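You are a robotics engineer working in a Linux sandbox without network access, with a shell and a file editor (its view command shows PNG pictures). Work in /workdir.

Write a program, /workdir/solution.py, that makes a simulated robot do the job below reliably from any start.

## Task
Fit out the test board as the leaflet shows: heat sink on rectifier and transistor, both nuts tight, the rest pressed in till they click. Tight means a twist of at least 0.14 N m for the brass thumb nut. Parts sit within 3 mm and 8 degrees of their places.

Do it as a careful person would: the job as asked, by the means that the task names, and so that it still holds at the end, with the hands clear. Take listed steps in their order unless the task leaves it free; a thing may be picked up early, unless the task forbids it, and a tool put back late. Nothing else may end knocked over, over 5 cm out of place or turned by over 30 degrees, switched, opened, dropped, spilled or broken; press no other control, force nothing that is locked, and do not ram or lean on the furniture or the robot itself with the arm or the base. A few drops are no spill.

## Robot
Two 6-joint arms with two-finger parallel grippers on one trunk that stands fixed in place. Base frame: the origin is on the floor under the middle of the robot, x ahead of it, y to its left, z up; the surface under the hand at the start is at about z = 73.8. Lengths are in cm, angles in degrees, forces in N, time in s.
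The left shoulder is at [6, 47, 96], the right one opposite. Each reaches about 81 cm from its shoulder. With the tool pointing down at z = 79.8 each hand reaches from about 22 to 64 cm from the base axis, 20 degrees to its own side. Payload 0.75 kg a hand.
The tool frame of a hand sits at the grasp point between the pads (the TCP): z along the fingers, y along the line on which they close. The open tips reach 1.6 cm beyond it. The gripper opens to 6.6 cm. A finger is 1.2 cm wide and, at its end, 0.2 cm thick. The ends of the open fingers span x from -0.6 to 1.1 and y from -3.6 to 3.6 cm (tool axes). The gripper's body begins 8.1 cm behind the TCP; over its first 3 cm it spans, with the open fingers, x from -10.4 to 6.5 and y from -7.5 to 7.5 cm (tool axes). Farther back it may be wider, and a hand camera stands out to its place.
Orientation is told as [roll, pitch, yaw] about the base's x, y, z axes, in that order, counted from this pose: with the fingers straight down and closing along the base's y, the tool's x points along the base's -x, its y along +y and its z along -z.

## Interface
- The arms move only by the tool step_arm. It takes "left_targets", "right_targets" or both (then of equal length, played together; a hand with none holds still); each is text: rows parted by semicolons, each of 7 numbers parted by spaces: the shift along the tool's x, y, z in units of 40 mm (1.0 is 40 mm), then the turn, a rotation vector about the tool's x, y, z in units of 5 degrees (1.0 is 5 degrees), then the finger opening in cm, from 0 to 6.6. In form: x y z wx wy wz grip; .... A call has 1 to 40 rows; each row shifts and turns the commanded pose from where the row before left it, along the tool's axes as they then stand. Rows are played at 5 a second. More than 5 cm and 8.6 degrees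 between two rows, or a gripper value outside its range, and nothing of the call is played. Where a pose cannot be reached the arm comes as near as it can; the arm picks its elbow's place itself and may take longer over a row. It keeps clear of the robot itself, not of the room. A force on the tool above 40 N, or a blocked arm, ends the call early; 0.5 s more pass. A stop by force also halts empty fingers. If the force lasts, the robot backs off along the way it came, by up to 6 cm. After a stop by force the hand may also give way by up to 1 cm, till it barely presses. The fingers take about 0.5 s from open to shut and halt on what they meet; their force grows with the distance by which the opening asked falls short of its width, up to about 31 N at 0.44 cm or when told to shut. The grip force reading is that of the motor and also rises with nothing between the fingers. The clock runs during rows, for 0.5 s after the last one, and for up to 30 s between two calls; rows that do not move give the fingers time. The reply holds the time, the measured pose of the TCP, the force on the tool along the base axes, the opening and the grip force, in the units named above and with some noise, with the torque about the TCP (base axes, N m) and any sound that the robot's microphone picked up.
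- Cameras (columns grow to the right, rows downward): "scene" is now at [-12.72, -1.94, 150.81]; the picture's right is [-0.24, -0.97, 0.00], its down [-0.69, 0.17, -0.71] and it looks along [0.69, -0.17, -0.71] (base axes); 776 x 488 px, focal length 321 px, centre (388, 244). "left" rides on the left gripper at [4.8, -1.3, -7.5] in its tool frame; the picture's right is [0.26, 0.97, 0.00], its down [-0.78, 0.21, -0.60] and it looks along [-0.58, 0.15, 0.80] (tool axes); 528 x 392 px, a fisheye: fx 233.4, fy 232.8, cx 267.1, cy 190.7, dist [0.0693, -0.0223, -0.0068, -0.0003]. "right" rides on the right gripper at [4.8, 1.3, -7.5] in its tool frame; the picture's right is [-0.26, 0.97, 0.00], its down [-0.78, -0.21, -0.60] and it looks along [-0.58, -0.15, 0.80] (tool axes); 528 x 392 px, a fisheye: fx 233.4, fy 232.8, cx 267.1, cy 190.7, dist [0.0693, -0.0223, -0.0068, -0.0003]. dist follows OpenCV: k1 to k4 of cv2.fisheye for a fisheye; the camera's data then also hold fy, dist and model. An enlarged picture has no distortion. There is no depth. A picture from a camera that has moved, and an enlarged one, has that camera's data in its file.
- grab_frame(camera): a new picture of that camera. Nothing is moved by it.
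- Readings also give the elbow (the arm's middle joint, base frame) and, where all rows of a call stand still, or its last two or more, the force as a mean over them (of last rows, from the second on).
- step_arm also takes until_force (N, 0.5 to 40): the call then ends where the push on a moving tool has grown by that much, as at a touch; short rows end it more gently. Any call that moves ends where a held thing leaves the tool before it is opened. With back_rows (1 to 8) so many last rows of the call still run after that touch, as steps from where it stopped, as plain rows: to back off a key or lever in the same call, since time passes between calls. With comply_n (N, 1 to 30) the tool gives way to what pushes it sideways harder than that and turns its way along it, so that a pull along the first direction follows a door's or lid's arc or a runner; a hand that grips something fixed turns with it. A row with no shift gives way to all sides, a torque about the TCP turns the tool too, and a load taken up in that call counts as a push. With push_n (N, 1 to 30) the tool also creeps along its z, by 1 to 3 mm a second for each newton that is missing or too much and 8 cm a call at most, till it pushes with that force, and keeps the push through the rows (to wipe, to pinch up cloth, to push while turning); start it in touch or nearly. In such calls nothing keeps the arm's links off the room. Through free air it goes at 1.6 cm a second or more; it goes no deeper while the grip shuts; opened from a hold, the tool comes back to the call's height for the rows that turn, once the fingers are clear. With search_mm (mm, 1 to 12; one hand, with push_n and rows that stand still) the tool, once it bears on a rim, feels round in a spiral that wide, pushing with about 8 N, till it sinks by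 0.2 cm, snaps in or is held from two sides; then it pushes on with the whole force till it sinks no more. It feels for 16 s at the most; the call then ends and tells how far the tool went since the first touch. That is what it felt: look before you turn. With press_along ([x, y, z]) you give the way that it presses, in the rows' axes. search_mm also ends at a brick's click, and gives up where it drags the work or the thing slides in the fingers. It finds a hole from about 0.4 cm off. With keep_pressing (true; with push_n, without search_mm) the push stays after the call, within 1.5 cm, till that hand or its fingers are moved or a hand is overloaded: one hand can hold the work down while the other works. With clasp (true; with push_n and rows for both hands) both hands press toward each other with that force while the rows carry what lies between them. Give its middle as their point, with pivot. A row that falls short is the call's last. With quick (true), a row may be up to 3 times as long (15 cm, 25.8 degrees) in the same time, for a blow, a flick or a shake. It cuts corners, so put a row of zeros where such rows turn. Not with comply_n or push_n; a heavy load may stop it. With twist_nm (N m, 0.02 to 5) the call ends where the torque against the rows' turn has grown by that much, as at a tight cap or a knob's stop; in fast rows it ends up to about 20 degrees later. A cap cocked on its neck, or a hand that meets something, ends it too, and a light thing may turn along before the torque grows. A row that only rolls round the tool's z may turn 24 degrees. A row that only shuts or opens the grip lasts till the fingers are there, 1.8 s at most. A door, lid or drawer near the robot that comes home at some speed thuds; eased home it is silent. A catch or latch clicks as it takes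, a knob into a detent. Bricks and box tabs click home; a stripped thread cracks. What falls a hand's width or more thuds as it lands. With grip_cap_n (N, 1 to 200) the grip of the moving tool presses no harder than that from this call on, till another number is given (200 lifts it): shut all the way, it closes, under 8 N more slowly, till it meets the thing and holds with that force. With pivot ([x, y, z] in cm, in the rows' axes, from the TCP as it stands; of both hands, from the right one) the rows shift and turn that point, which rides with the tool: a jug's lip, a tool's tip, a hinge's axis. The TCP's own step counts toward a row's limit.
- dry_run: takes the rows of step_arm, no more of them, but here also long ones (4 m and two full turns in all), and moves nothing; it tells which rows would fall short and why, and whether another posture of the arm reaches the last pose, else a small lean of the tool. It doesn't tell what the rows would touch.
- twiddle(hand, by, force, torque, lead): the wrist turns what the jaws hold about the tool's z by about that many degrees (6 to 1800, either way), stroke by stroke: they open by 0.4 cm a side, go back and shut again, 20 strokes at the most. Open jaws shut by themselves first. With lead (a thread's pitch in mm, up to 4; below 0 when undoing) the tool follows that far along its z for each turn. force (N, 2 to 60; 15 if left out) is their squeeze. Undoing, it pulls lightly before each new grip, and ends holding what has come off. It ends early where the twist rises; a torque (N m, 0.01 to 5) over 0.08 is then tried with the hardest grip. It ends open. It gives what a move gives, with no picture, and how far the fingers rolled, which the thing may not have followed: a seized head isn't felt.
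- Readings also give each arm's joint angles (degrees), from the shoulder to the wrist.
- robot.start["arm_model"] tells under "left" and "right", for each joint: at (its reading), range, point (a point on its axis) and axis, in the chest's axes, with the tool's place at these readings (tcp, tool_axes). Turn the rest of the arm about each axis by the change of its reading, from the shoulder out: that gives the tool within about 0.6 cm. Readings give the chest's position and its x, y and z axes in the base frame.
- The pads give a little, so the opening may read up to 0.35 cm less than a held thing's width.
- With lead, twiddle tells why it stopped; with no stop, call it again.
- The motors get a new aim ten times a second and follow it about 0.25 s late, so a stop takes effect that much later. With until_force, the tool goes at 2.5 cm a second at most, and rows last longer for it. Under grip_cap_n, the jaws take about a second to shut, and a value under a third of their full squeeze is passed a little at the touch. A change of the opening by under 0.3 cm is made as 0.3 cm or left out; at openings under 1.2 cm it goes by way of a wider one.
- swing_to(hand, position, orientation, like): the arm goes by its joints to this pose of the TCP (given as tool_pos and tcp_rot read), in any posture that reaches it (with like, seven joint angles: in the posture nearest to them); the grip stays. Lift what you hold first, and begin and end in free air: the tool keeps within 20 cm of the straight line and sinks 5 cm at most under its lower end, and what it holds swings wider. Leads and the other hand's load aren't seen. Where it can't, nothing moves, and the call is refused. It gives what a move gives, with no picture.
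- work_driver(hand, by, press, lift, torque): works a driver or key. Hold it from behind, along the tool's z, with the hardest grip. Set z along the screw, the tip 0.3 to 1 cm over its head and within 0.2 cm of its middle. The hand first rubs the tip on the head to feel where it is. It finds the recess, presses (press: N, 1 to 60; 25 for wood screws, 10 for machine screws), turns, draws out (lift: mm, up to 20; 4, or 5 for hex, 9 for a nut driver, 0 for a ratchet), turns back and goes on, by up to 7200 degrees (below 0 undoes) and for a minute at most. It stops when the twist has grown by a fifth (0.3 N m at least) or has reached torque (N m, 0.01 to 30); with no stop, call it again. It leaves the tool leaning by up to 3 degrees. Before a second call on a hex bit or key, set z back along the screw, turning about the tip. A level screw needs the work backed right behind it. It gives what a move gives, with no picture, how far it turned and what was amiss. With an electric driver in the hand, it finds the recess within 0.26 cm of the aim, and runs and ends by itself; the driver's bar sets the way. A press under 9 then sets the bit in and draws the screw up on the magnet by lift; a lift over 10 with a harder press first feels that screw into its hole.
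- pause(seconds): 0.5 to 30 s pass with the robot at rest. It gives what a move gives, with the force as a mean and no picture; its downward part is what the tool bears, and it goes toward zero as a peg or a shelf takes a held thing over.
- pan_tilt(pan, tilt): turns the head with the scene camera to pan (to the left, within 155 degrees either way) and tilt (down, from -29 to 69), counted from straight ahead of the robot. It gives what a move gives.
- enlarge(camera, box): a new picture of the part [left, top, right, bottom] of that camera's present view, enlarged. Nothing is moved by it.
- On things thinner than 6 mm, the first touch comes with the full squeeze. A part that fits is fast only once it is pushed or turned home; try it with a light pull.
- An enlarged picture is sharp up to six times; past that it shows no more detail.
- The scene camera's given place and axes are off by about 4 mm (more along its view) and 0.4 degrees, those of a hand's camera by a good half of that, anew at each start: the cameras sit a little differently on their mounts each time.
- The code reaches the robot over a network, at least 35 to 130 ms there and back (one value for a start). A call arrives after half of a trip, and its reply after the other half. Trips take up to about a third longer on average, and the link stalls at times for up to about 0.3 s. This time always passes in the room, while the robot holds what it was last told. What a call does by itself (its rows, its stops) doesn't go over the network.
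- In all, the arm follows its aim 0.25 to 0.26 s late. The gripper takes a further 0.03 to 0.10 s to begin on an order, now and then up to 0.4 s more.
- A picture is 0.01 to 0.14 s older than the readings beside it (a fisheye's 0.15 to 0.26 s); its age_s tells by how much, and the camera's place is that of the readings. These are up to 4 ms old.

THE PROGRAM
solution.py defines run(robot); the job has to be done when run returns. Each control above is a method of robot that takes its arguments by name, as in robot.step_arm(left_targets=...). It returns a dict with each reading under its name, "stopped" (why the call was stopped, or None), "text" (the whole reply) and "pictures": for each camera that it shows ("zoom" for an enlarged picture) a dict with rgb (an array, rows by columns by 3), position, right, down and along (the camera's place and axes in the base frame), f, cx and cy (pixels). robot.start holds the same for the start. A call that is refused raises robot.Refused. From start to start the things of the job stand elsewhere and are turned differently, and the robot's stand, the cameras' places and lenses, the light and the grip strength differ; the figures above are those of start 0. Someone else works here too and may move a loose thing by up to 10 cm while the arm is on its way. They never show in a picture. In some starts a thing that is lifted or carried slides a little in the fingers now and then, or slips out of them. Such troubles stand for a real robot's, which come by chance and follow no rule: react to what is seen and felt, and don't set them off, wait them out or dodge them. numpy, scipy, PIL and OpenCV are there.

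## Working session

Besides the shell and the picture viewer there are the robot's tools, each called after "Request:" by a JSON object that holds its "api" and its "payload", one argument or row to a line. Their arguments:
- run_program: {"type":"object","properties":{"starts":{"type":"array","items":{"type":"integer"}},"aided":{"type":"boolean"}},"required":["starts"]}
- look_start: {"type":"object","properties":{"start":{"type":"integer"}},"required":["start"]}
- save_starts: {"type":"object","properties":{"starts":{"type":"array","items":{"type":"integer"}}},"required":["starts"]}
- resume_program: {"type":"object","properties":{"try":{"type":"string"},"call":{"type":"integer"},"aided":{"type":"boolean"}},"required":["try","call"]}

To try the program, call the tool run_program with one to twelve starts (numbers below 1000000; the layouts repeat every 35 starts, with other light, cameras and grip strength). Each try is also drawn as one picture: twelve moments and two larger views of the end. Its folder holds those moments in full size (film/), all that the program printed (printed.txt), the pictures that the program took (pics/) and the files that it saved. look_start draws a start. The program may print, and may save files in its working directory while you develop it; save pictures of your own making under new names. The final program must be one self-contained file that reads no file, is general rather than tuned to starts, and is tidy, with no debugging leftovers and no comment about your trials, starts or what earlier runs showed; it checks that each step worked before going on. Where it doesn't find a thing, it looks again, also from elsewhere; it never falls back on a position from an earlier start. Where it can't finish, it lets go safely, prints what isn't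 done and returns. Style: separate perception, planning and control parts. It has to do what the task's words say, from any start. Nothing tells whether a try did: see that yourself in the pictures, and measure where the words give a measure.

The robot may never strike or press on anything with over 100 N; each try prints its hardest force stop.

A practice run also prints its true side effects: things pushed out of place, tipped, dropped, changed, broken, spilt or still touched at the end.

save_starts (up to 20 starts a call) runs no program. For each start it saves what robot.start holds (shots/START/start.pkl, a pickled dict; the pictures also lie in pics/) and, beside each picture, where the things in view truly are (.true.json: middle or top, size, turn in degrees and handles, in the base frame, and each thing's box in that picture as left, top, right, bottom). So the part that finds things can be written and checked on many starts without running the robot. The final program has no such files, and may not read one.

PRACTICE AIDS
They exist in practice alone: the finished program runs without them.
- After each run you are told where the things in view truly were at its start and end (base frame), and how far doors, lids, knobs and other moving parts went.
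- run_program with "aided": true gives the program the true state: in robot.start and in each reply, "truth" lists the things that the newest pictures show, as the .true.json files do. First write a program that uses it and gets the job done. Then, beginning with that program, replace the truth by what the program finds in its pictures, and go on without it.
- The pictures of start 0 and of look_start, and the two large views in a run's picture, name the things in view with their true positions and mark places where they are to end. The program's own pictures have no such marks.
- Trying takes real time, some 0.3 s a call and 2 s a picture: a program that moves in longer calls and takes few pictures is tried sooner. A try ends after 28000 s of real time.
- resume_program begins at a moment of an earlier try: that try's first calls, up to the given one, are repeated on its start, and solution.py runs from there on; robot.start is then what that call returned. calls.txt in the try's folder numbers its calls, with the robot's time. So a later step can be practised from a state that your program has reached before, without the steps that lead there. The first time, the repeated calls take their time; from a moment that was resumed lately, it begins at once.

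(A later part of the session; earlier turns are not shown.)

```bash
cd /workdir && cat src/k_skills.py
```

```text
# =============================================================================================
# Control: handling parts
# =============================================================================================

class Hold:
    """A part between an arm's fingers; grip is its pose in the tool's frame, first_grip that since it last slid."""

    def __init__(self, arm, part, grip, width):
        self.arm, self.part, self.width = arm, part, width
        self.grip = self.first_grip = grip

    def follow(self):
        self.part.pose = self.arm.tool @ self.grip

    def tool_for(self, T, height=0.0):
        """The tool's pose with which the part is at a pose, or so far over it."""
        return shifted(T, UP * height) @ inverse(self.grip)

    @property
    def firm(self):
        return abs(self.arm.width - self.width + 0.1) < 0.45 * min(1.0, self.width)

    def renew(self):
        """Shuts the fingers once more, and tells whether the part is still between them, however turned."""
        self.arm.set_fingers(0.0)
        if not self.firm and self.arm.width > 0.5:
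            self.width = self.arm.width + 0.1
        return self.firm


class Worker:
    """The skills: moving about, picking parts up, setting them down and fixing them in their places."""

    PARKING = {"left": pose(TOOL_DOWN, (30.0, 44.0, 105.0)), "right": pose(TOOL_DOWN, (30.0, -44.0, 105.0))}
    TOUCH, NUDGE, PRESSES, HARD_PRESS = 2.5, 7.0, (15.0, 21.0, 27.0), 33.0
    GENTLE_GRIP, FULL_GRIP = 8.0, 200.0

    def __init__(self, rig, arms, scene, planner):
        self.rig, self.arms, self.scene, self.planner = rig, arms, scene, planner
        self.hold, self.wrenches, self.nuts_tight = None, {}, False
        self.clicked, self.jammed = set(), set()

    def terrain(self):
        """Everything but a held part; a blanket lies over the table while no part is known."""
        parts = self.scene.others(self.hold and self.hold.part)
        return Terrain(self.rig.board, parts, TABLE_HEIGHT + 5.0 * (not self.scene.parts))

    def parked(self, arm):
        return norm(arm.tool[:3, 3] - self.PARKING[arm.hand][:3, 3]) < 6

    def park(self, arm):
        """Takes an arm out of the way, where it also sheds the drift that many calls leave in its commanded pose."""
        q = arm.chain.posture(self.PARKING[arm.hand])
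        if not self.parked(arm):
            self.go(arm, q, FULL_OPENING)
        if arm.calls > 10:
            arm.swing(q)

    def clear_view(self):
        for arm in self.arms.values():
            self.park(arm)

    def go(self, arm, q, opening=None):
        points = [finger_points(arm.width), finger_points(opening or arm.width), PALM_POINTS]
        if self.hold and self.hold.arm is arm:
            points.append(apply(self.hold.grip, skin(self.hold.part.kind.solids, 0.5)))
        if arm.chain.room(q) < -4:
            raise Mishap("a pose is out of reach")
        arm.follow(route(arm.chain, arm.q, q, self.terrain(), np.vstack(points)), opening=opening)

    def travel(self, arm, q, opening=None):
        """Takes an arm to a posture over all things, with the other arm out of the way."""
        for other in self.arms.values():
            if other is not arm or arm.calls > 40 and not self.hold:
                self.park(other)
        self.go(arm, q, opening)

    def close_look(self, point, span, axis=None, shunned=()):
        """Takes a hand's camera to a point, and returns the view."""
        hand, q = self.planner.viewpoint(point, span, self.terrain(), self.arms, axis, shunned)
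        self.travel(self.arms[hand], q, FULL_OPENING)
        return self.scene.look(hand, point, span + 4.0)

    def inspect(self, part):
        """Unless it is known how a part lies, looks at it closely, from more sides if need be."""
        eyes = [view.eye for view in part.views]
        for count in range(0 if part.views and part.sureness >= 0.9 else 4):
            axis = part.pose[:3, 2] if part.sureness < 1 and count < 2 else None
            view = self.close_look(part.centre, part.kind.span, axis, eyes)
            self.scene.examine(part, view)
            eyes.append(view.eye)
            if part.well_known:
                return

    def pick(self, part, transfer):
        """Takes hold of a part. False if it turns out to lie otherwise than was planned for."""
        arm, kind = self.arms[transfer.hand], part.kind
        tool = transfer.start @ transfer.grasp
        height = part.corners[:, 2].max() + 1.3 - apply(tool, TIP)[2]
        opening = min(FULL_OPENING, transfer.width + self.planner.ROOM_TO_PICK)
        self.travel(arm, arm.chain.posture(shifted(tool, UP * height)), opening)
        self.scene.examine(part, self.scene.look_at(arm.hand, part))
        start = kind.nearest_like(part.pose, transfer.start)
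        change = difference(start, transfer.start)
        if norm(change[:3]) > 0.5 or norm(change[3:]) > 8:
            return False
        tool = start @ transfer.grasp
        arm.follow(arm.line(shifted(tool, UP * height), tool))
        miss = arm.close_in(tool)
        note("arrive", miss, difference(arm.tool, tool)[3:])  #DEV
        part.views = []
        if norm(miss[:2]) > 0.38 or abs(miss[2]) > 0.45:
            raise Mishap(f"the fingers didn't get down around the {kind.name}")
        for squeeze in (self.GENTLE_GRIP, self.FULL_GRIP):
            arm.set_fingers(0.0, grip_cap_n=squeeze)
            note("width", squeeze, arm.width, round(transfer.width, 2), arm.reply[arm.hand + "_grasp_force"])  #DEV
            grip = inverse(arm.tool) @ start
            grip[1, 3] -= apply(grip @ transfer.grasp, TIP)[1]
            hold, width = Hold(arm, part, grip, transfer.width), arm.width
            if not hold.firm:
                arm.set_fingers(opening, grip_cap_n=self.FULL_GRIP)
                raise Mishap(f"the fingers closed to {width:.1f} cm on the {kind.name}")
        self.hold = hold
        return True

    def carry(self, T, height):
        """Takes the held part to a height over a pose and looks how it now sits in the fingers."""
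        hold = self.hold
        self.travel(hold.arm, hold.arm.chain.posture(hold.tool_for(T, height)))
        hold.follow()
        if not hold.firm:
            raise Mishap(f"the {hold.part.kind.name} has slipped")
        self.scene.see_held(hold)
        if not np.isfinite(self.planner.cost_to_leave(hold, T[None], self.terrain())[0]):
            note("would collide or not reach")  #DEV
            if self.planner.strain(hold.arm.hand, hold.tool_for(T, 0.6)) == np.inf:
                raise Mishap(f"the {hold.part.kind.name} has turned in the fingers")

    def lower(self, T, top, bottom, force):
        """Lowers the held part gently between two heights over a pose, and tells how far from that pose it stops."""
        hold, arm = self.hold, self.hold.arm
        above = hold.tool_for(T, top)
        clear = shifted(arm.tool, UP * max(0.0, top - difference(arm.tool @ hold.grip, T)[2]))
        path = [arm.line(clear, above, above, step=0.3), arm.line(hold.tool_for(T, bottom), step=0.15, start=above)]
        arm.bear_down(np.vstack(path), force)
        hold.follow()
        if not hold.firm:
            raise Mishap(f"the {hold.part.kind.name} has slipped")
        return difference(hold.part.pose, T)[:3]

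    def release(self, room):
        """Opens the fingers and lifts them off the part."""
        hold, arm = self.hold, self.hold.arm
        arm.relax()
        hold.follow()
        arm.set_fingers(min(FULL_OPENING, hold.width + room))
        self.hold = None
        with contextlib.suppress(Slip):
            arm.rise(hold.part.corners[:, 2].max() + 1.5 - apply(arm.tool, TIP)[2])
        arm.regain()

    def put_down(self, T):
        """Sets the held part on the table and sees how it stands."""
        hold = self.hold
        self.carry(T, 1.6)
        off = self.lower(T, 0.6, -0.15, 1.5)
        note("put down", off)  #DEV
        if off[2] > 0.6:
            raise Mishap(f"the {hold.part.kind.name} met something over the table")
        self.release(self.planner.ROOM_TO_PICK)
        self.scene.examine(hold.part, self.scene.look_at(hold.arm.hand, hold.part))

    def set_aside(self):
        """Sets the held part down at a free spot: in a way that it can rest or, failing that, as it is held."""
        hold, kind = self.hold, self.hold.part.kind
        hold.arm.rise(2.5)
        hold.follow()
        self.scene.see_held(hold)
        terrain = self.terrain()
        for rests in ([rest for rest in RESTS[kind] if usual(kind, rest)], RESTS[kind],
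                      [standing(kind, hold.part.pose[:3, :3])]):
            poses = np.array([T @ alike for T in self.planner.staging_poses(kind, terrain, rests)
                              for alike in kind.alike]).reshape(-1, 4, 4)
            costs = self.planner.cost_to_leave(hold, poses, terrain)
            if np.isfinite(costs).any():
                self.put_down(poses[costs.argmin()])
                return
        raise Mishap(f"there is no way to set the {kind.name} down")

    def touch_rim(self, seat, entry):
        """Sets the held part down beside the opening; tells its height there, and how far it drifted on the way."""
        aside = unit(self.hold.arm.tool[:3, 1] * (1, 1, 0))
        aside *= 0.45 if aside @ seat[:3, 2] > -0.02 else -0.45
        for level in entry - np.array([0.0, 0.2, 0.4]):
            off = self.lower(shifted(seat, aside), level + 0.45, level - 0.2, self.TOUCH)
            note(" rim", aside[:2], "->", off[:2], "z %.2f" % (off[2] - entry), truth(self.hold.part))  #DEV
            if level - 0.22 < off[2] < entry + 0.45:
                return off[2], off * (0.4, 0.4, 0)
        raise Mishap(f"the {self.hold.part.kind.name} doesn't come to rest where it should")

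    def wiggle(self, T, force):
        """Presses the held part lightly toward a pose while taking it round a small circle, and then pushes."""
        hold, arm = self.hold, self.hold.arm
        middle, radii = hold.tool_for(T), np.minimum(np.arange(2, 18) / 10, 1.0)
        ring = [shifted(middle, step) for step in np.tile(circle(0.24, 8), (2, 1)) * radii[:, None]]
        arm.bear_down(arm.chain.posture(np.array(ring + [middle])), force, kept=self.TOUCH)
        hold.follow()

    def size_up(self, place, goal, doubt):
        """Looks at the held part just over its place; returns its seat's pose and a hunch of how far that is off."""
        hold, arm = self.hold, self.hold.arm
        arm.follow(arm.line(shifted(arm.tool, UP * 0.3), hold.tool_for(self.rig.board @ goal, place.entry + 0.6)))
        hold.follow()
        fit = self.scene.see_over_board(hold)
        frame = hold.part.pose @ inverse(fit.pose)
        sight = unit(hold.part.centre - apply(arm.tool, CAMERA_PLACES[arm.hand]))
        return frame @ goal, Hunch(frame[:3, :3] @ fit.covariance[:3, :3] @ frame[:3, :3].T, sight, doubt)

    def feel_way_in(self, place, goal):
        """Brings the held part into the mouth of its socket or onto its studs, and returns its seat's pose."""
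        hold = self.hold
        self.carry(self.rig.board @ goal, place.entry + 1.6)
        enough, misses = min(0.33, 0.75 * place.entry), []
        for doubt in (0.07, 0.13, 0.18):
            seat, hunch = self.size_up(place, goal, doubt)
            rim, drift = self.touch_rim(seat, place.entry)
            hunch.add_height(rim - place.entry + 0.04)
            for miss in misses:
                hunch.add_miss(miss, 0.25)
            for count in range(6):
                aim = hunch.best_aim()
                off = landing = self.lower(shifted(seat, aim - drift), rim + 0.4, rim - 0.12, self.TOUCH) + aim - drift
                note(" peck", aim[:2], "->", off[:2], "drop %.2f" % (rim - off[2]), difference(hold.part.pose, seat)[3:], truth(hold.part, place))  #DEV
                if rim - off[2] < enough:
                    caught = rim - off[2] > 0.08
                    over = off if caught else (aim + off) / 2
                    self.wiggle(shifted(seat, over * (1, 1, 0) + UP * (rim - 0.3 - 0.15 * caught)),
                                self.NUDGE if caught and place.fixing == CLICKED else self.TOUCH)
                    off = difference(hold.part.pose, seat)[:3]
                    note("  on", off[:2], "drop %.2f" % (rim - off[2]), truth(hold.part, place))  #DEV
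                    enough = max(0.2, enough - 0.04 * (count > 0 and rim - off[2] > 0.08))
                if rim - off[2] > enough:
                    return shifted(seat, off * (1, 1, 0) + UP * (rim - place.entry))
                for miss, trust in ((landing, 0.5 if rim - landing[2] > 0.08 else 0.85), (off, 0.7), (aim, 0.3)):
                    hunch.add_miss(miss, trust)
                misses += [landing, off]
                drift += (landing - aim) * (1, 1, 0) / (count + 3)
                rim = min(max(rim, off[2] - 0.1), place.entry + 0.3)
        raise Mishap(f"the {hold.part.kind.name} didn't go into its place")

    def sink(self, seat, force, kept=0.0):
        """Pushes the held part on down to its seat, and tells how high over that it stays."""
        hold, arm = self.hold, self.hold.arm
        arm.bear_down(arm.line(hold.tool_for(seat, -0.05), step=0.15), force, 3, kept)
        hold.follow()
        note(" sink", force, difference(hold.part.pose, seat), arm.sounds, truth(hold.part))  #DEV
        return difference(hold.part.pose, seat)[2]

    def set_in(self, place, goal, force):
        """Brings the held part all the way into its place, and returns its seat's pose."""
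        for _ in range(3):
            seat = self.feel_way_in(place, goal)
            if self.sink(seat, force) < (0.22 if place.fixing == LAID else 0.3):
                return seat
            self.hold.arm.rise(place.entry + 0.5)
        raise Mishap(f"the {place.kind.name} doesn't go down in its place")

    def check_seat(self, part, place, hand):
        """Looks from a hand, and then from the head with the arms out of the way, whether a part is in its place."""
        views = [self.scene.board_view(hand, part.centre, part.kind.span + 7.0)]
        self.clear_view()
        if not self.scene.see_in_place(part, place, views + [self.scene.board_overview()]):
            self.jammed.add(place)
            raise Mishap(f"the {part.kind.name} isn't seen in its place")

    def lay(self, place, goal):
        part, arm = self.hold.part, self.hold.arm
        seat = self.set_in(place, goal, self.TOUCH)
        if angle_between(goal[:3, 2], UP) > 1:
            downhill = unit(seat[:3, 2] * (1, 1, 0))
            arm.bear_down(arm.line(shifted(arm.tool, 0.2 * downhill), step=0.07), 1.0, kept=1.0)
        self.release(self.planner.ROOM_TO_FREE)
        self.check_seat(part, place, arm.hand)

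    def click(self, place, goal):
        """Presses the held part in, no harder than it needs; a last push on its top follows if the grip won't do."""
        part, arm = self.hold.part, self.hold.arm
        arm.sounds = []
        try:
            seat, kept = self.set_in(place, goal, self.NUDGE + 2.0), self.NUDGE
            for force in self.PRESSES:
                if not arm.heard_click:
                    self.sink(seat, force, kept)
                    kept = force
        except Mishap:
            if not arm.heard_click:
                raise
        self.release(self.planner.ROOM_TO_FREE)
        if arm.heard_click:
            part.pose = self.rig.board @ goal
            self.clicked.add(place)
        else:
            self.check_seat(part, place, arm.hand)
            if not self.press_top(part, place):
                raise Mishap(f"the {part.kind.name} didn't click")

    def poise(self, spot, terrain):
        """Takes shut fingertips over a spot; returns the arm, and the tool's pose with which they would touch it."""
        hand, tool = self.planner.pusher(spot, terrain)
        arm = self.arms[hand]
        self.travel(arm, arm.chain.posture(shifted(tool, UP * 1.5)), 0.0)
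        return arm, tool

    def drag(self, part):
        """Draws a part that can't be taken where it lies a little way into the open, with fingertips on its top."""
        terrain = Terrain(self.rig.board, self.scene.others(part))
        spot, way = self.planner.way_out(part, terrain)
        (arm, tool), centre = self.poise(spot, terrain), part.centre
        self.scene.examine(part, self.scene.look_at(arm.hand, part))
        tool = shifted(tool, part.centre - centre)
        arm.follow(arm.line(shifted(tool, UP * 0.4)))
        part.views = []
        arm.bear_down(arm.line(shifted(tool, -UP * 0.1), step=0.15), self.TOUCH)
        note("drag", way, difference(arm.tool, tool), truth(part))  #DEV
        arm.bear_down(arm.line(shifted(arm.tool, way), step=0.2), self.TOUCH, kept=self.TOUCH)
        note("dragged", difference(arm.tool, tool), truth(part))  #DEV
        part.pose = shifted(part.pose, way / 2)
        arm.relax()
        arm.rise(2.0)

    def press_top(self, part, place):
        """Pushes on the top of a part in its place with shut fingers; True if it clicks."""
        for shift in (0.0, 0.25):
            arm, tool = self.poise(apply(part.pose, (shift, 0.0, part.kind.size[2])), self.terrain())
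            arm.follow(arm.line(shifted(tool, UP * 0.4)))
            arm.sounds, kept = [], 0.0
            for force in (self.PRESSES[1], self.HARD_PRESS):
                if not arm.heard_click:
                    arm.bear_down(arm.line(shifted(tool, -UP * 0.15), step=0.15), force, 4, kept)
                    note(" top", force, difference(arm.tool, tool), arm.sounds, truth(part))  #DEV
                    kept = force
            arm.relax()
            arm.rise(2.0)
            if arm.heard_click:
                self.clicked.add(place)
                return True
        self.jammed.add(place)
        return False

    def screw(self, place, goal):
        """Puts the held nut on its stud."""
        nut, arm = self.hold.part, self.hold.arm
        self.feel_way_in(place, shifted(goal, -UP * FIRST_THREAD))
        arm.bear_down(arm.line(shifted(arm.tool, -UP * 0.15)), self.TOUCH)
        self.release(self.planner.ROOM_TO_PICK)
        self.take_on(nut, place)

    def take_on(self, nut, place):
        self.wrenches[place], self.nuts_tight = Wrench(self, nut, place), False

    def fix_as_it_sits(self, part, place):
        """Finishes a part that is found in its place already; False if it isn't there or has to be set in anew."""
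        if not part.sits_at(self.rig.board @ place.pose, 0.75 if place.fixing == SCREWED else 0.3):
            return False
        if place in self.jammed:
            self.jammed.remove(place)
            return False
        if place.fixing == SCREWED:
            self.take_on(part, place)
        return place.fixing != CLICKED or place in self.clicked or self.press_top(part, place)

    def tighten_nuts(self):
        """Tightens both nuts by turns, for one alone would lever the heat sink off the parts under it."""
        first, second = self.wrenches.values()
        first.run_down()
        second.run_down()
        second.tighten(3)
        first.tighten(3)
        second.tighten(2)
        self.nuts_tight = True


class Wrench:
    """Turns a nut on its stud stroke by stroke, and keeps count of how high it stands over the heat sink."""

    NEARLY_DOWN, DOWN = 0.08, 0.05
    TWIST, LAST_TURN = 0.18, 45.0

    def __init__(self, worker, nut, place):
        self.worker, self.scene, self.nut, self.place = worker, worker.scene, nut, place
        self.foot = apply(worker.rig.board, place.at)
        self.height, self.shift = FIRST_THREAD, np.zeros(3)
        self.stalls = 0
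        self.ratchet = self.arm = None
        self.seen_height()

    def seen_height(self):
        self.worker.clear_view()
        height = self.scene.see_nut(self.nut, self.place, [self.scene.board_overview()])
        note("nut height", height, self.height, truth(self.nut))  #DEV
        if height is None:
            raise Mishap("the nut isn't seen on its stud")
        return height

    def approach(self):
        """Brings the open fingers down around the nut."""
        worker = self.worker
        self.ratchet = worker.planner.ratchet(self.foot, Terrain(worker.rig.board, self.scene.others(self.nut)))
        self.arm = arm = worker.arms[self.ratchet.hand]
        middle = self.ratchet.poses(2 * self.ratchet.step, self.height)[1]
        worker.travel(arm, arm.chain.posture(shifted(middle, UP * 1.8)), self.ratchet.opening)
        self.shift = apply(self.scene.board_view(arm.hand, self.nut.centre, 12.0)[1], self.place.at) - self.foot
        arm.follow(arm.line(shifted(middle, self.shift + UP * 0.5)))

    def stroke(self, angle):
        """Takes the nut, turns it by up to an angle and lets go."""
        arm, ratchet = self.arm, self.ratchet
        tools = pose(None, self.shift) @ ratchet.poses(angle, self.height)
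        way_back = pose(None, self.shift + UP * (max(self.height, 0.0) + 0.3)) @ ratchet.between(arm.tool, tools[0])
        arm.follow(paced(arm.chain.posture(np.concatenate([way_back, tools[:1]]))), familiar=True)
        for _ in range(3):
            miss = apply(arm.tool, TIP) - apply(tools[0], TIP)
            if norm(miss) < 0.25:
                break
            arm.follow(arm.line(shifted(tools[0], UP * 0.4), tools[0]))
        path = paced(arm.chain.posture(tools))
        push, twist = 2.0 * (self.height > FIRST_THREAD - PITCH), self.TWIST * (self.height < self.DOWN)
        path = np.vstack([path, path[-1]])
        aims = arm.aims(path, [arm.chain.torques(q, push, twist) for q in path])
        arm.set_fingers(0.0)
        if abs(arm.width - self.nut.kind.size[0]) > 0.55:
            arm.set_fingers(ratchet.opening)
            raise Mishap("the fingers don't find the nut on its stud")
        try:
            arm.play(aims)
            self.stalls += self.height < self.DOWN
        except Mishap as mishap:
            print("A stroke on the nut ended early:", mishap)
        note("stroke", "miss", miss, "end", difference(arm.tool, tools[-1])[[0, 1, 2, 5]], "w", arm.width, "Mz", arm.reply[arm.hand + "_moment"][2], "h %.3f" % self.height, (truth(self.nut) or "")[15:])  #DEV
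        arm.set_fingers(ratchet.opening)
        self.height -= PITCH * ratchet.step * (len(tools) - 1) / 360
        if arm.astray or arm.calls > 80:
            arm.regain()
            self.approach()

    def run_down(self):
        """Turns the nut down till it is seen to be just short of the heat sink."""
        for _ in range(4):
            if self.height < self.NEARLY_DOWN + 0.01:
                return
            self.approach()
            while self.height > self.NEARLY_DOWN + 0.005:
                self.stroke((self.height - self.NEARLY_DOWN) / PITCH * 360)
            self.arm.rise(2.5)
            seen = self.seen_height()
            self.height = seen - 0.05 if seen > self.NEARLY_DOWN + 0.15 else self.height
        raise Mishap("the nut doesn't run down its stud")

    def tighten(self, stalls):
        """Turns the nut on till it has withstood the hardest grip in so many strokes in a row, then a long one.

        The short strokes end half a flute on, so the flutes show whether the nut has followed.
        """
        self.approach()
        self.stalls, before = 0, self.scene.see_flutes(self.nut, self.arm.hand)
        while self.stalls < stalls:
            if self.height < -0.3:
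                raise Mishap("the nut doesn't get tight")
            flutes = 0.5 if self.stalls or self.ratchet.stroke < 1.5 * 360 / FLUTES else 1.5
            self.stroke(flutes * 360 / FLUTES)
            after = self.scene.see_flutes(self.nut, self.arm.hand)
            note("flutes", flutes, "%.1f" % (np.degrees(np.angle(after * np.conj(before))) / FLUTES), "%.1f" % abs(after), (truth(self.nut) or "")[5:])  #DEV
            if abs(np.angle(after * np.conj(before))) > 0.9:
                self.stalls = 0
            before = after
        for _ in range(math.ceil(self.LAST_TURN / self.ratchet.stroke)):
            self.stroke(self.LAST_TURN)
        self.arm.rise(2.5)
```

```bash
cd /workdir && cat src/g_scene.py
```

```text
# =============================================================================================
# Perception: what is known of the scene
# =============================================================================================

class Mishap(Exception):
    """A step didn't work out; the text tells what was seen or felt."""


class Unreachable(Mishap):
    """No hand can get where it would have to."""


class NotThere(Mishap):
    """A close look doesn't bear out where a part was thought to be."""


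class Slip(Mishap):
    """A move ended as a thing left the fingers."""


def arm_bodies(arm):
    """An arm's fingers, hand and forearm as bodies that hide things."""
    tool, points, _ = arm.chain.frames(arm.q)
    forearm = Solid(np.vstack([end + block((5.0, 5.0, 5.0)).corners for end in points[2:4]]))
    return ([(tool @ pose(None, (0, side * arm.width / 2, 0)), FINGERS[side], 0.12) for side in (-1, 1)],
            [(tool, PALM + [LENS], 0.3), (np.eye(4), [forearm], 0.0)])


class Scene:
    """Takes the pictures, and keeps the list of parts and their poses up to date from them."""

    AREA = np.array([[-22.0, -52.0], [7.0, 31.0]])
    WIDE_AREA = np.array([[-23.0, -60.0], [13.0, 33.0]])

    def __init__(self, robot, rig, arms):
        self.robot, self.rig, self.arms = robot, rig, arms
        self.lenses = {name: View(picture) for name, picture in robot.start["pictures"].items()}
        self.greys = {name: np.zeros((0, 3)) for name in self.lenses}
        self.parts, self.refuted = [], []

    def cast(self, camera):
        """How much too strongly a camera shows red, green and blue."""
        greys = self.greys[camera]
        return np.clip(np.median(greys / greys.mean(1)[:, None], 0), 0.78, 1.28) if len(greys) > 60 else np.ones(3)

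    def learn_cast(self, view, board):
        """Keeps the tones in which a view shows the grey mat around the board."""
        spots = apply(board, MAT_SPOTS)
        tones = sample(view.image, view.project(spots[view.shows(spots)]))
        unclipped = (tones.min(1) > 30) & (tones.max(1) < 245)
        self.greys[view.camera] = np.vstack([self.greys[view.camera], tones[unclipped]])

    def look(self, camera, point, size):
        """An enlarged view of so many cm around a point."""
        lens = self.lenses[camera]
        joints = None if camera == "scene" else self.arms[camera].q
        lens.pose = self.rig.camera(camera, lens.reading if joints is None else joints)
        half = size / 2 / norm(point - lens.eye) * lens.focal[0] * (lens.size / lens.size[1] if joints is None else 1)
        half = np.clip(half, lens.size / 13 if joints is None else 30, lens.size / 2 - 1 if joints is None else 130)
        middle = np.clip(lens.project(point), half, lens.size - half)
        reply = self.robot.enlarge(camera=camera, box=np.r_[middle - half, middle + half].astype(int).tolist())
        view = self.rig.view(reply["pictures"]["zoom"], camera, joints)
        view.cast = self.cast(camera)
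        bodies = []
        for hand, arm in self.arms.items():
            fingers, rest = arm_bodies(arm)
            bodies += fingers + ([] if hand == camera else rest)
        return view.behind(bodies, point, size)

    def look_at(self, camera, part):
        return self.look(camera, part.centre, part.kind.span + 3.0)

    def others(self, part):
        return [other for other in self.parts if other is not part]

    def screened(self, view, part, centre=None):
        """A view with the things in its way that may hide a part."""
        bodies = [(other.pose, other.kind.solids, 0.06) for other in self.others(part)]
        bodies += [(self.rig.board, BOARD_BODIES, -0.03)]
        return view.behind(bodies, part.centre if centre is None else centre, part.kind.span / 2 + 1.0)

    def head_picture(self):
        return self.robot.grab_frame(camera="scene")["pictures"]["scene"]

    def find_board(self):
        """Searches the table for the board with the head's camera, turned other ways if need be, and faces the work."""
        ahead = pose(turn("z", -90), (52.0, 5.0, BOARD_HEIGHT))
        for next_pan in (0.0, 25.0, -25.0, 0.0):
            board = search_board(self.rig.view(self.head_picture(), "scene"), ahead, (24, 18), range(-12, 13, 3))
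            self.rig.first_guess = board
            self.robot.pan_tilt(pan=math.degrees(math.atan2(board[1, 3] - 9, board[0, 3])), tilt=53)
            self.lenses["scene"] = View(self.head_picture())
            if self.sight_board("scene"):
                return
            self.robot.pan_tilt(pan=next_pan, tilt=50)
        raise Mishap("the board isn't seen")

    def sight_board(self, camera):
        """Calibrates a camera, and its arm, by one more view of the board. False if that isn't seen well."""
        T = self.rig.board
        view = self.look(camera, T[:3, 3], 23.0)
        T = search_board(view, T, (4, 4), range(-9, 10))
        T = fit_shape([view], BOARD_SHAPE, T, (1, 1, 0.05, 0.5, 0.5, 5), (0.5, 0.4, 0.3, 0.3)).pose
        fit = fit_shape([view], BOARD_SHAPE, T, (1, 1, 1, 5, 5, 5), (0.4, 0.3, 0.3, 0.2, 0.2, 0.12, 0.08, 0.05, 0.05))
        if fit.support > 0.45:
            self.learn_cast(view, fit.pose)
            self.rig.add(view, fit)
            self.rig.solve()
        return fit.support > 0.45

    def on_board(self, spots):
        local = apply(inverse(self.rig.board), np.c_[spots, np.zeros(len(spots))])
        return (np.abs(local[:, :2]) < np.array(BOARD_FRAME) / 2).all(1)

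    def off_board(self, spots):
        return ~self.on_board(spots)

    def open_places(self):
        return [place for place in PLACES if all(part.place is not place for part in self.parts)]

    def missing(self):
        """The kinds of those parts that the leaflet asks for and that aren't known to be anywhere."""
        kinds = [place.kind for place in PLACES]
        for part in self.parts:
            kinds.remove(part.kind)
        return kinds

    def loose(self, kind):
        return [part for part in self.parts if part.kind is kind and not part.place]

    def scan_points(self):
        """Points spread over the table, those near the board first."""
        steps = sorted(itertools.product((-14.0, 2.0), np.arange(-48.0, 33.0, 16.0)), key=norm)
        return [self.rig.board[:3, 3] + (x, y, -1.0) for x, y in steps]

    def overview(self):
        """Features of enlarged pictures that cover the table."""
        points = [self.rig.board[:3, 3] + (x, y, -1.0) for x in (-14.0, 0.0) for y in (-42.0, -22.0, -2.0, 18.0)]
        return [Features(self.look("scene", point, 24.0), point) for point in points]

    def survey(self, pictures):
        """Finds all loose parts anew. Those that lie as before keep what is known of them."""
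        known = [part for part in self.parts if not part.place]
        self.parts = [part for part in self.parts if part.place]
        self.search(pictures, known=known)

    def search(self, pictures, anyhow=False, known=()):
        """Looks for the missing parts on the table; anyhow also looks farther, on the board and for odd poses."""
        low, high = self.rig.board[:2, 3] + (self.WIDE_AREA if anyhow else self.AREA)
        sightings = []
        for kind in dict.fromkeys(self.missing()):
            sightings += search_area(pictures, kind, low, high, self.off_board, FLOOR_GUESS, anyhow)
            sightings += self.search_on_board(pictures, kind) if anyhow else []

        def as_before(sighting):
            return next((part for part in known if part.views and part.kind is sighting.kind
                         and norm(part.centre - sighting.centre) < 0.7), None)

        for sighting in sorted(sightings, key=lambda sighting: -sighting.merit - 0.3 * bool(as_before(sighting))):
            part = as_before(sighting) or Part(sighting.kind, sighting.pose, 0.5 * sighting.sureness)
            refuted = sum(kind is part.kind and norm(at - part.centre) < max(1.0, kind.span / 4)
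                          for kind, at in self.refuted)
            if (part.kind in self.missing() and sighting.merit > (0.2 if anyhow or part.views else 0.3) + 0.25 * refuted
                    and not any(overlap(part, other) for other in self.parts)):
                self.parts.append(part)
                note("seen", part.kind.name, part.centre, round(sighting.merit, 2), round(part.sureness, 1), quiet=1)  #DEV

    def search_on_board(self, pictures, kind):
        """Sightings of a kind of part that rests on the board, or on what stands there, or is in its place."""
        corners = self.rig.board[:2, 3] + np.array([[-0.5], [0.5]]) * BOARD_FRAME[::-1]
        terrain, body = Terrain(self.rig.board, self.parts), skin(kind.solids, 0.3)
        sightings = [sighting for height in (0.0, 0.6, 1.6) for sighting in
                     search_area(pictures, kind, *corners, self.on_board, BOARD_HEIGHT + height, True, 3)
                     if terrain.over(apply(sighting.pose, body), 0.2).min() < 0.15]
        return sightings + [sighting for features in pictures for sighting in self.search_places(features, kind)]

    def search_places(self, features, kind, near=None):
        """Sightings of a kind of part that sits, well or askew, in an open place: in any, or in one near a point."""
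        starts = [self.rig.board @ T for place in self.open_places() if place.kind is kind
                  for T in place.ways_to_sit(place.pose)]
        return [refined(features, kind, T, 0.16) for T in starts
                if features.view.shows(apply(T, UP * kind.size[2]), 12)[0]
                and (near is None or norm(apply(T, kind.middle) - near) < 1.5)]

    def forget(self, part):
        self.parts = self.others(part)

    def examine(self, part, view):
        """Corrects the pose of a loose part, and which end is its top, from a close view."""
        view, kind = self.screened(view, part), part.kind
        features = Features(view, part.centre, 0.5)
        height = part.corners[:, 2].min()
        height = height if height > TABLE_HEIGHT + 0.8 else FLOOR_GUESS
        options = [refined(features, kind, part.pose, 1.0)]
        if (not part.views or part.sureness < 0.9 or options[0].support < 0.8
                or norm(options[0].centre - part.centre) > 0.45):
            options += other_ways(features, kind, part.centre, height) + self.search_places(features, kind, part.centre)
        options = sorted(options, key=lambda sighting: -sighting.rank)[:4]
        seen = max(options, key=lambda sighting: sighting.rank * (1 + 2 * backing(part.views, sighting)))
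        if backing(part.views, seen) < 0.5:
            part.views = []
        rivals = [rival for other in KINDS.values() if other.colour == kind.colour and other is not kind
                  and not part.views and not part.sureness > 2 and abs(other.span - kind.span) < 1.0
                  for rival in other_ways(features, other, part.centre, height)]
        note("examine", kind.name, "merit %.2f sup %.2f sure %.1f" % (seen.merit, seen.least_support, seen.sureness), seen.centre - part.centre, "back %.2f" % backing(part.views, seen), max([round(r.merit, 2) for r in rivals], default=""), show=(view, kind, seen.pose))  #DEV
        if (seen.merit < 0.17 or seen.least_support < 0.5 or any(rival.merit > 1.2 * seen.merit for rival in rivals)
                or any(overlap(seen, other) for other in self.others(part) if other.place)):
            self.refuted.append((kind, part.centre))
            self.forget(part)
            raise NotThere(f"the {kind.name} isn't where it was seen")
        agreement = seen.pose[:3, 2] @ part.pose[:3, 2]
        sureness = seen.sureness + part.sureness * round(agreement) * (norm(seen.centre - part.centre) < 1.5)
        T = seen.pose @ kind.upended if sureness < 0 and kind.marked else seen.pose
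        flat = fit_shape([view], kind.shape, laid_flat(kind, T), (0.3, 0.3, 0.15, 0.3, 0.3, 3), (0.2, 0.12, 0.08, 0.05),
                         pivot=seen.centre)
        part.leaning = flat.support < seen.support - 0.07 or part.leaning and bool(part.views)
        note("  flat", "%.2f" % flat.support, "tilt %.1f" % norm(difference(laid_flat(kind, T), kind.levelled(T))[3:]), part.leaning, truth(part), quiet=1)  #DEV
        T, tilt = (T, 3.0) if part.leaning else (flat.pose, 0.2)
        part.views = part.views[-1:] + [view]
        if len(part.views) > 1:
            T = fit_shape(part.views, kind.shape, T, (1, 1, 0.25, tilt, tilt, 8), (0.3, 0.2, 0.12, 0.08),
                          pivot=seen.centre).pose
            T = fit_shape([view], kind.shape, T, (0.08, 0.08, 0.08, tilt / 4, tilt / 4, 0.7), (0.12, 0.08, 0.05),
                          pivot=seen.centre).pose
        part.pose, part.sureness, part.support = kind.levelled(T), abs(sureness), seen.support

    def board_seen(self, view):
        """The board's pose as a view shows it."""
        board = self.rig.board
        screened = view.behind([(part.pose, part.kind.solids, 0.1) for part in self.parts], board[:3, 3], 16.0)
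        spread = (0.1, 0.1, 0.1, 0.1, 0.1, 0.2) if view.camera == "scene" else (0.25, 0.25, 0.15, 0.3, 0.3, 0.6)
        fit = fit_shape([screened], BOARD_SHAPE, board, spread, (0.4, 0.3, 0.2, 0.12, 0.08, 0.05, 0.05))
        note("  board", view.camera, difference(fit.pose, board), "sup %.2f len %.0f" % (fit.support, fit.length), quiet=1)  #DEV
        return fit.pose if fit.support > 0.47 and fit.length > 5 else board

    def board_view(self, camera, point, size):
        """A view of a spot on the board, with the board's pose as it shows it."""
        view = self.look(camera, point, size)
        return view, self.board_seen(view)

    def board_overview(self):
        return self.board_view("scene", self.rig.board[:3, 3] + UP, 21.0)

    def fit_on_board(self, views, part, expected, spread, pivot=None):
        """The fit of a part, in the board's frame, to such views."""
        views = [self.screened(view, part).within(board) for view, board in views]
        fit = fit_shape(views, part.kind.with_lid, expected, spread, (0.3, 0.2, 0.12, 0.08, 0.05, 0.05), pivot=pivot)
        note("on board" if pivot is not None else "  board part", part.kind.name, difference(fit.pose, expected), "sd", np.sqrt(np.diag(fit.covariance))[:3], "sup %.2f len %.1f" % (fit.support, fit.length), truth(part), show=(views[-1], part.kind, fit.pose) if pivot is not None else None, quiet=pivot is None)  #DEV
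        return fit

    def see_held(self, hold):
        """Corrects how a part sits in a hand from that hand's camera, and returns the view."""
        arm, part = hold.arm, hold.part
        view = self.look(arm.hand, part.centre - UP, max(part.kind.span + 3.0, 9.0))
        fit = found_in_hand(view.within(arm.tool), part.kind, hold.first_grip)
        change = difference(fit.pose, hold.first_grip)
        note("in hand", change, "sup %.2f len %.1f" % (fit.support, fit.length), show=(view, part.kind, arm.tool @ fit.pose))  #DEV
        if fit.support > 0.35:
            hold.grip = fit.pose
            if norm(change[:3]) > 0.3 or norm(change[3:]) > 3:
                hold.first_grip = fit.pose
        hold.follow()
        return view

    def see_over_board(self, hold):
        """The fit of a held part in the board's frame, from pictures that show both."""
        views = [self.see_held(hold), self.look("scene", hold.part.centre, 18.0)]
        views = [(view, self.board_seen(view)) for view in views]
        into_board = inverse(views[0][1])
        return self.fit_on_board(views, hold.part, into_board @ hold.part.pose, (0.15, 0.15, 0.15, 1, 1, 1),
                                 apply(into_board @ hold.arm.tool, TIP))

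    def see_in_place(self, part, place, views):
        """Corrects the pose of a part that should sit in a place; True if it does and rests on no wall."""
        kind = part.kind
        guesses = place.ways_to_sit(inverse(self.rig.board) @ part.pose)
        fits = [self.fit_on_board(views, part, guess, (0.12, 0.12, 0.1, 2, 2, 3)) for guess in guesses]
        pictures = [Features(self.screened(view, part).within(board), place.at) for view, board in views]
        fit = max(fits, key=lambda fit: fit.support + 0.04 * (fit is fits[0])
                  + 0.5 * np.mean([features.lining(kind, fit.pose) for features in pictures]))
        part.pose = self.rig.board @ fit.pose
        miss = norm(apply(fit.pose, kind.middle) - apply(guesses[0], kind.middle))
        note("in place?", kind.name, fits.index(fit), np.array([f.support for f in fits]), np.array([np.mean([F.lining(kind, f.pose) for F in pictures]) for f in fits]), difference(fit.pose, guesses[0]), truth(part))  #DEV
        return fit.support > 0.45 and miss < 0.28 and angle_between(fit.pose[:3, 2], UP) < 4.0

    def see_nut(self, nut, place, views):
        """Corrects the pose of a nut on its stud, and tells how high it stands; None if it isn't there."""
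        fits = [self.fit_on_board(views, nut, shifted(place.pose, UP * height), (0.03, 0.03, 0.2, 0.3, 0.3, 0.3))
                for height in (0.1, 0.55, 1.0)]
        fit = max(fits, key=lambda fit: fit.support)
        nut.pose = self.rig.board @ fit.pose
        return fit.pose[2, 3] - place.at[2] if fit.support > 0.5 else None

    def review(self):
        """Forgets those parts that were put in their places and are now seen not to be there."""
        views = [self.board_overview()]
        placed = [part for part in self.parts if part.place]
        last_step = max((part.place.step for part in placed), default=0)
        for part in placed:
            if part.place.fixing == SCREWED:
                there = self.see_nut(part, part.place, views) is not None
            elif part.place.fixing == LAID:
                there = part.place.step < last_step or self.see_in_place(part, part.place, views)
            else:
                fit = self.fit_on_board(views, part, inverse(self.rig.board) @ part.pose, (0.1, 0.1, 0.1, 2, 2, 2))
                there = fit.support > 0.35 or fit.length < 4
            if not there:
                print(f"The {part.kind.name} is no longer in its place.")
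                self.forget(part)

    def see_flutes(self, nut, hand):
        """The angle at which the flutes of a nut stand, as a complex number that goes round once for each flute."""
        view = self.look(hand, nut.centre, 4.0)
        T = fit_shape([view], nut.kind.shape, nut.pose, (0.2, 0.2, 0.1, 0.3, 0.3, 0.1)).pose
        ring = circle(2.08, 360)
        flank = np.array([T[:3, 3] + ring + UP * height for height in np.arange(0.6, 1.1, 0.1)])
        facing = (unit(view.eye - flank[-1]) * unit(ring)).sum(1) > 0.12
        facing &= view.shows(flank[0]) & view.shows(flank[-1])
        tones = np.log(sample(view.image, view.project(flank)) + 25.0).mean(0)
        steps = np.linalg.norm(np.roll(tones, 1, 0) - np.roll(tones, -1, 0), axis=1)[facing]
        steps = steps / (steps + np.median(steps) * 2 + 1e-6) if len(steps) else steps
        waves = ((ring[facing] @ (1, 1j, 0)) / 1.04) ** FLUTES
        return (steps - steps.sum() / max(len(steps), 1)) @ waves


def overlap(one, other):
    """Whether the middle of either part lies in or close by the other."""
    return any(solid.depth(apply(inverse(a.pose), b.centre)) < 0.4 * b.kind.size.min()
               for a, b in ((one, other), (other, one)) for solid in a.kind.solids)
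```

```bash
cd /workdir && cat src/g_find.py; grep -n "BAG\|CLUTTER\|TABLE_\|DECK\|PEDESTAL\|BOARD_BODIES\|BOARD_HEIGHT" src/c_models.py src/e_kin.py src/f_rig.py src/b_shape.py
```

```text
# =============================================================================================
# Perception: finding parts
# =============================================================================================

def ramp(value, low, high):
    return np.clip((value - low) / (high - low), 0, 1)


class Features:
    """Edge directions and colour likeness of a view, at a coarse scale around a point.

    lenience is the share of a match's score that doesn't depend on colour, which glare can spoil.
    """

    PIXELS_PER_CM, PAD = 16, 150

    def __init__(self, view, point, lenience=0.15):
        self.view, self.lenience = view, lenience
        self.zoom = min(1.0, self.PIXELS_PER_CM * norm(point - view.eye) / view.focal[0])
        image = cv2.resize(view.image, None, fx=self.zoom, fy=self.zoom, interpolation=cv2.INTER_AREA)
        tones = np.log(image + 25.0)
        gx, gy = (cv2.Sobel(tones, cv2.CV_32F, dx, 1 - dx, scale=1 / 8) for dx in (1, 0))
        xx, yy, xy = (cv2.GaussianBlur(product.sum(2), (0, 0), 1.0) for product in (gx * gx, gy * gy, gx * gy))
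        self.stride = image.shape[1] + 2 * self.PAD
        edges = (xx - yy + 2j * xy) / (xx + yy + 0.02 ** 2)
        self.edges, self.busy = self.padded(edges), self.padded(cv2.blur(np.abs(edges) ** 2, (71, 71)))
        self.hue, saturation, self.value = cv2.split(cv2.cvtColor(view.balanced(image), cv2.COLOR_RGB2HSV))
        self.saturation = saturation * self.value / (self.value + 15)
        self.likenesses = {}

    def padded(self, image):
        return np.pad(image, self.PAD).ravel()

    def likeness(self, colour):
        """How well each pixel could be of that colour, in whatever light."""
        if colour not in self.likenesses:
            hue, saturation, value = cv2.cvtColor(np.float32([[colour]]), cv2.COLOR_RGB2HSV)[0, 0]
            if saturation > 0.2:
                like = np.exp(-0.5 * (wrapped(self.hue - hue) / 13) ** 2) * ramp(self.saturation / saturation, 0.3, 0.7)
            else:
                like = ramp(self.value, 150, 95) if value < 100 else ramp(self.value, 45, 90)
                like = like * ramp(self.saturation, 0.35, 0.2)
            self.likenesses[colour] = self.padded(like.astype(np.float32))
        return self.likenesses[colour]

    def places(self, points):
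        """Where points lie in the padded maps."""
        pixels = np.clip(self.view.project(points), 0, self.view.size - 1)
        return np.rint((pixels + 0.5) * self.zoom - 0.5 + self.PAD).astype(int) @ (1, self.stride)

    def match(self, kind, T, centres):
        """How well a part turned like T, with its middle at each of the centres, explains the picture."""
        view, centre = self.view, apply(T, kind.middle)
        eye, origin = apply(inverse(T), view.eye), view.project(centre)
        bases = self.places(centres)

        def gathered(image, points):
            offsets = np.rint((view.project(points) - origin) * self.zoom).clip(2 - self.PAD, self.PAD - 2)
            return image[(offsets.astype(int) @ (1, self.stride))[:, None] + bases]

        index, points, across, outline = kind.coarse.seen_from(eye)
        points = apply(T, points)
        free = view.unblocked(points)
        if free.sum() < 8:
            return np.zeros(len(centres))
        index, points, across, outline = index[free], points[free], across[free], outline[free]
        along = (view.project(points + 0.01 * kind.coarse.tangents[index] @ T[:3, :3].T) - view.project(points))
        along = along @ (1, -1j)
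        weights = kind.coarse.lengths[index] * np.abs(along) * np.where(outline, 1.0, 0.5)
        phases = -along ** 2 / np.maximum(np.abs(along), 1e-9) ** 2
        edges = ((weights * phases / weights.sum()).astype(np.complex64) @ gathered(self.edges, points)).real
        inside, count = 0.0, 1e-6
        for colour, spots in kind.coloured_spots(eye):
            spots = apply(T, spots)
            likes = gathered(self.likeness(colour), spots[view.unblocked(spots)])
            inside, count = inside + likes.sum(0), count + len(likes)
        ring = (points + 0.25 * across @ T[:3, :3].T)[outline][::2]
        outside = gathered(self.likeness(kind.colour), ring).sum(0) / max(len(ring), 1)
        colouring = self.lenience + (1 - self.lenience) * inside / count
        return np.maximum(edges, 0) * colouring * (1 - kind.bleed * outside)

    def lining(self, kind, T):
        """The share of a part's outline along which its own colours lie just inside."""
        _, points, across, outline = kind.coarse.seen_from(apply(inverse(T), self.view.eye))
        points = apply(T, (points - 0.14 * across)[outline])
        places = self.places(points[self.view.shows(points)])
        return np.max([self.likeness(solid.colour)[places] for solid in kind.solids], 0).mean() if len(places) else 1.0


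def grid(reach, step, axes=np.eye(3)[:2]):
    """Shifts within a square around nothing, along two axes."""
    steps = np.arange(-round(reach / step), round(reach / step) + 1) * step
    return np.array(list(itertools.product(steps, repeat=2))) @ axes


def best_matches(features, kind, poses, shifts, count=1, apart=0.4):
    """The best among shifted copies of some poses, with their scores; no two lie close together."""
    centres = apply(poses[0], kind.middle) + shifts
    scores = np.array([features.match(kind, T, apply(T, kind.middle) + shifts) for T in poses])
    best, found = scores.max(0), []
    while len(found) < count and best.max() > 0:
        i = best.argmax()
        found.append((shifted(poses[scores[:, i].argmax()], shifts[i]), best[i]))
        best[np.linalg.norm(centres - centres[i], axis=1) < apart] = 0
    return found


def marking(features, kind, T, normal):
    """Evidence that a face of a part bears print or a lid: from -1 (plain) over 0 (not seen well) to 1."""
    view, axis = features.view, int(np.abs(normal).argmax())
    spans = kind.size * ((0.75, 0.55, 0.6) if kind.folds else (0.45, 0.45, 0.45))
    steps = [np.arange(-span / 2, span / 2, 0.04) for span in np.delete(spans, axis)]
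    plane = np.stack(np.meshgrid(*steps), -1) @ np.delete(np.eye(3), axis, 0)
    face = kind.middle + normal * kind.size / 2
    points = apply(T, plane + face)
    ray = view.eye - points.mean((0, 1))
    facing = unit(ray) @ T[:3, :3] @ normal
    if facing < 0.15 or view.shows(points[::3, ::3].reshape(-1, 3)).mean() < 0.9:
        return 0.0
    sharpness = ramp(facing * view.focal[0] / norm(ray), 4, 14) * ramp(facing, 0.15, 0.4)
    if kind.lid:
        rings = [circle(kind.size[0] * share, 48) + face for share in (0.3, 0.5, 0.86, 0.92)]
        tones = np.log(view.balanced(sample(view.image, view.project(apply(T, rings)))) + 8.0)
        weakest, strongest = tones[..., np.argmin(kind.colour)], tones[..., np.argmax(kind.colour)]
        paleness = np.median(2 * weakest[:2] - strongest[:2]) - np.median(weakest[2:].min(0))
        return float(sharpness * np.clip((paleness - 0.2) / 0.3, -1, 1))
    tones = cv2.GaussianBlur(np.log(sample(view.image, view.project(points)) + 25.0), (0, 0), 0.8)
    texture = np.sqrt(((tones - cv2.GaussianBlur(tones, (0, 0), 4.0)) ** 2).mean())
    return float(sharpness * np.clip((texture - 0.027) / 0.012, -1, 1))


class Sighting:
    """A part fitted to a picture, turned so that the end with the mark is its top.

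    sureness tells how clearly the picture shows which end that is; rank decides among sightings of the same thing.
    """

    def __init__(self, features, kind, fit):
        self.kind, self.pose, self.support = kind, fit.pose, fit.support
        self.least_support = min(fit.support, fit.cross_support + 0.15)
        self.centre = apply(fit.pose, kind.middle)
        self.merit = features.match(kind, fit.pose, self.centre[None])[0] * self.least_support
        self.sureness = 0.0 if kind.marked else 9.0
        if kind.marked and self.merit > 0.1:
            self.read_marks(features)
        if kind.telltale:
            view = features.view.behind([(fit.pose, kind.solids, -0.02)], self.centre, kind.span)
            wrong = fit_shape([view], kind.telltale, fit.pose, (0.02, 0.02, 0.02, 0.2, 0.2, 0.2), (0.08, 0.05))
            self.merit *= 1 - 0.6 * ramp(wrong.support, 0.35, 0.7) * (wrong.length > 2)
        self.lining = features.lining(kind, fit.pose)

    @property
    def rank(self):
        return self.merit * (0.3 + 0.7 * self.lining)

    def read_marks(self, features):
        """Print on a side speaks against the pose; a plain end tells little where a side could pass for an end."""
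        kind, T = self.kind, self.pose
        cubic = kind.folds and abs(kind.size[0] - kind.size[2]) < 0.3
        top, bottom = (marking(features, kind, T, end) for end in (UP, -UP))
        top, bottom = (max(mark, 0.2 * mark) if cubic else mark for mark in (top, bottom))
        self.pose, self.sureness = T if top >= bottom else T @ kind.upended, abs(top - bottom)
        if kind.folds:
            sides = [marking(features, kind, T, k * axis) for axis in np.eye(3)[0 if cubic else 1:2] for k in (-1, 1)]
            self.merit *= 1 - 0.4 * max(*sides, 0.0)
        self.merit *= 1 - 0.4 * min(self.sureness, 1.0) * (self.pose[2, 2] < -0.7)


def refined(features, kind, T, reach=0.4, rise=0.12):
    """The sighting of a part that lies near T, in about the same way."""
    poses = turned(T, apply(T, kind.middle), UP, (0, -4, 4, -8, 8))
    starts = [start for start, _ in best_matches(features, kind, poses, grid(reach, 0.08), 2, 0.25)] or [T]
    fits = [fit_shape([features.view], kind.shape, start, (1, 1, rise, 3, 3, 8), (0.25, 0.18, 0.12, 0.08, 0.05),
                      pivot=apply(start, kind.middle)) for start in starts]
    return max((Sighting(features, kind, fit) for fit in fits), key=lambda sighting: sighting.rank)


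def candidates(features, kind, spots, height, anyhow):
    """Rough poses, with their scores, at which a part may rest on a level top near some spots."""
    centres = np.c_[spots, np.full(len(spots), height + kind.size.min() / 2)]
    likeness = features.likeness(kind.colour)
    keep = np.max([likeness[features.places(centres + by)] for by in grid(0.5, 0.5)[::2]], 0) > 0.5
    keep &= features.busy[features.places(centres)] > 0.05
    if not keep.any():
        return []
    anchor = centres[keep].mean(0)
    poses = [shifted(T, np.r_[anchor[:2], height]) for T, common in WAYS_TO_LIE[kind] if common or anyhow]
    return best_matches(features, kind, poses, centres[keep] - anchor, 3, 1.5)


def search_area(pictures, kind, low, high, allowed, height, anyhow, count=6):
    """The best sightings of a kind of part in the features of some pictures, at allowed spots between two corners."""
    found = []
    for window in itertools.product(*(np.array_split(np.arange(a, b, 0.22), math.ceil((b - a) / 10))
                                      for a, b in zip(low, high))):
        spots = np.stack(np.meshgrid(*window), -1).reshape(-1, 2)
        spots = spots[allowed(spots)]
        above = np.c_[spots, np.full(len(spots), height + 1.0)]
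        features = max(pictures, key=lambda f: sum(f.view.shows(above[::23], border).sum() for border in (5, 25, 50)))
        spots = spots[features.view.shows(above, 8)]
        if len(spots):
            found += [(score, T, features) for T, score in candidates(features, kind, spots, height, anyhow)]
    sightings, tried = [], []
    for score, T, features in sorted(found, key=lambda entry: -entry[0]):
        centre = apply(T, kind.middle)
        if score > 0.15 and len(tried) < count and all(norm(centre - other) > 1.2 for other in tried):
            tried.append(centre)
            sightings.append(refined(features, kind, T))
    return sightings


def other_ways(features, kind, centre, height):
    """Sightings of a part near a point for each way in which it may lie: flat or, if none fits well, leaning."""
    ways = {}
    for way, _ in WAYS_TO_LIE[kind]:
        ways.setdefault(tuple(np.round(way[2, :3], 2)), []).append(shifted(way, np.r_[centre[:2], height]))
    flat = [refined(features, kind, start, 0.2) for poses in ways.values()
            for start, _ in best_matches(features, kind, poses, grid(1.6, 0.16))]
    flat, leaning = sorted(flat, key=lambda sighting: -sighting.rank), []
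    for sighting in flat[:3] if flat and flat[0].support < 0.88 else ():
        poses = [T for heading in range(0, 180, 30) for T in
                 turned(sighting.pose, sighting.centre, turn("z", heading)[0], (-16, -8, 8, 16))]
        poses = [shifted(T, UP * (height - apply(T, kind.corners)[:, 2].min())) for T in poses]
        leaning += [refined(features, kind, start, 0.2, 0.3)
                    for start, _ in best_matches(features, kind, poses, grid(0.8, 0.08), 2, 0.2)]
    for sighting in flat + leaning:
        sighting.merit *= 0.9 if sighting in flat else 0.82
    return flat + leaning


def backing(views, sighting):
    """How well earlier views bear out a sighting."""
    fits = [fit_shape([view], sighting.kind.shape, sighting.pose, (0.2, 0.2, 0.2, 1.5, 1.5, 2), pivot=sighting.centre)
            for view in views]
    return sum(fit.support for fit in fits) / max(len(fits), 1)


def found_in_hand(view, kind, grip):
    """The fit of a held part, searched around the pose it had; the view and the poses are told in the tool's frame."""
    def fitted(start, slide, pitch):
        return fit_shape([view], kind.with_lid, start, (slide, 0.06, slide, 0.4, pitch, 0.8),
                         (0.2, 0.12, 0.08, 0.05, 0.05), pivot=TIP)

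    def merit(fit):
        change = np.r_[apply(fit.pose @ inverse(grip), TIP) - TIP, difference(fit.pose, grip)[4] / 10]
        return fit.length * (fit.support - 0.6) - (0.2 + fit.length / 25) * math.log1p((change @ change) / 0.25 ** 2)

    fits = [fitted(grip, 0.1, 0.7)]
    if fits[0].support > 0.93:
        return fits[0]
    centre = apply(grip, kind.middle)
    features, across = Features(view, centre, 1.0), unit(np.cross(np.eye(3)[1], centre - view.eye))
    for start in turned(grip, TIP, np.eye(3)[1], (0, -5, 5, -11, 11, -18, 18, -26, 26, -36, 36)):
        for start, _ in best_matches(features, kind, [start], np.arange(-0.9, 0.91, 0.03)[:, None] * across, 2, 0.15):
            fits.append(fitted(start, 0.15, 2.0))
    return max(fits, key=merit)
src/c_models.py:183:TABLE_HEIGHT, FLOOR_GUESS = 73.8, 73.72
src/c_models.py:184:BOARD_HEIGHT = 75.56
src/c_models.py:324:BOARD_BODIES = ([block((*BOARD_FRAME, 2.0), -UP)] + [place.wall() for place in SOCKETS]
src/c_models.py:326:MAT_SPOTS = np.array([(x, y, TABLE_HEIGHT - BOARD_HEIGHT)
src/c_models.py:329:DECK_FRONT, DECK_HEIGHT = 18.6, 85.2
src/c_models.py:330:PEDESTAL_FRONT, PEDESTAL_SIDE, PEDESTAL_HEIGHT = 15.0, 37.0, 92.0
src/c_models.py:331:TABLE_FRONT, TABLE_LEFT = -21.0, 29.0
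src/c_models.py:332:BAG = [block((length, 13.0 - front, 2 * height), (37.5, 6.5 + front / 2, TABLE_HEIGHT - BOARD_HEIGHT))
src/c_models.py:334:CLUTTER_BEHIND, CLUTTER_SLOPE, CLUTTER_HEIGHT = 12.5, 1.7, 104.0
```

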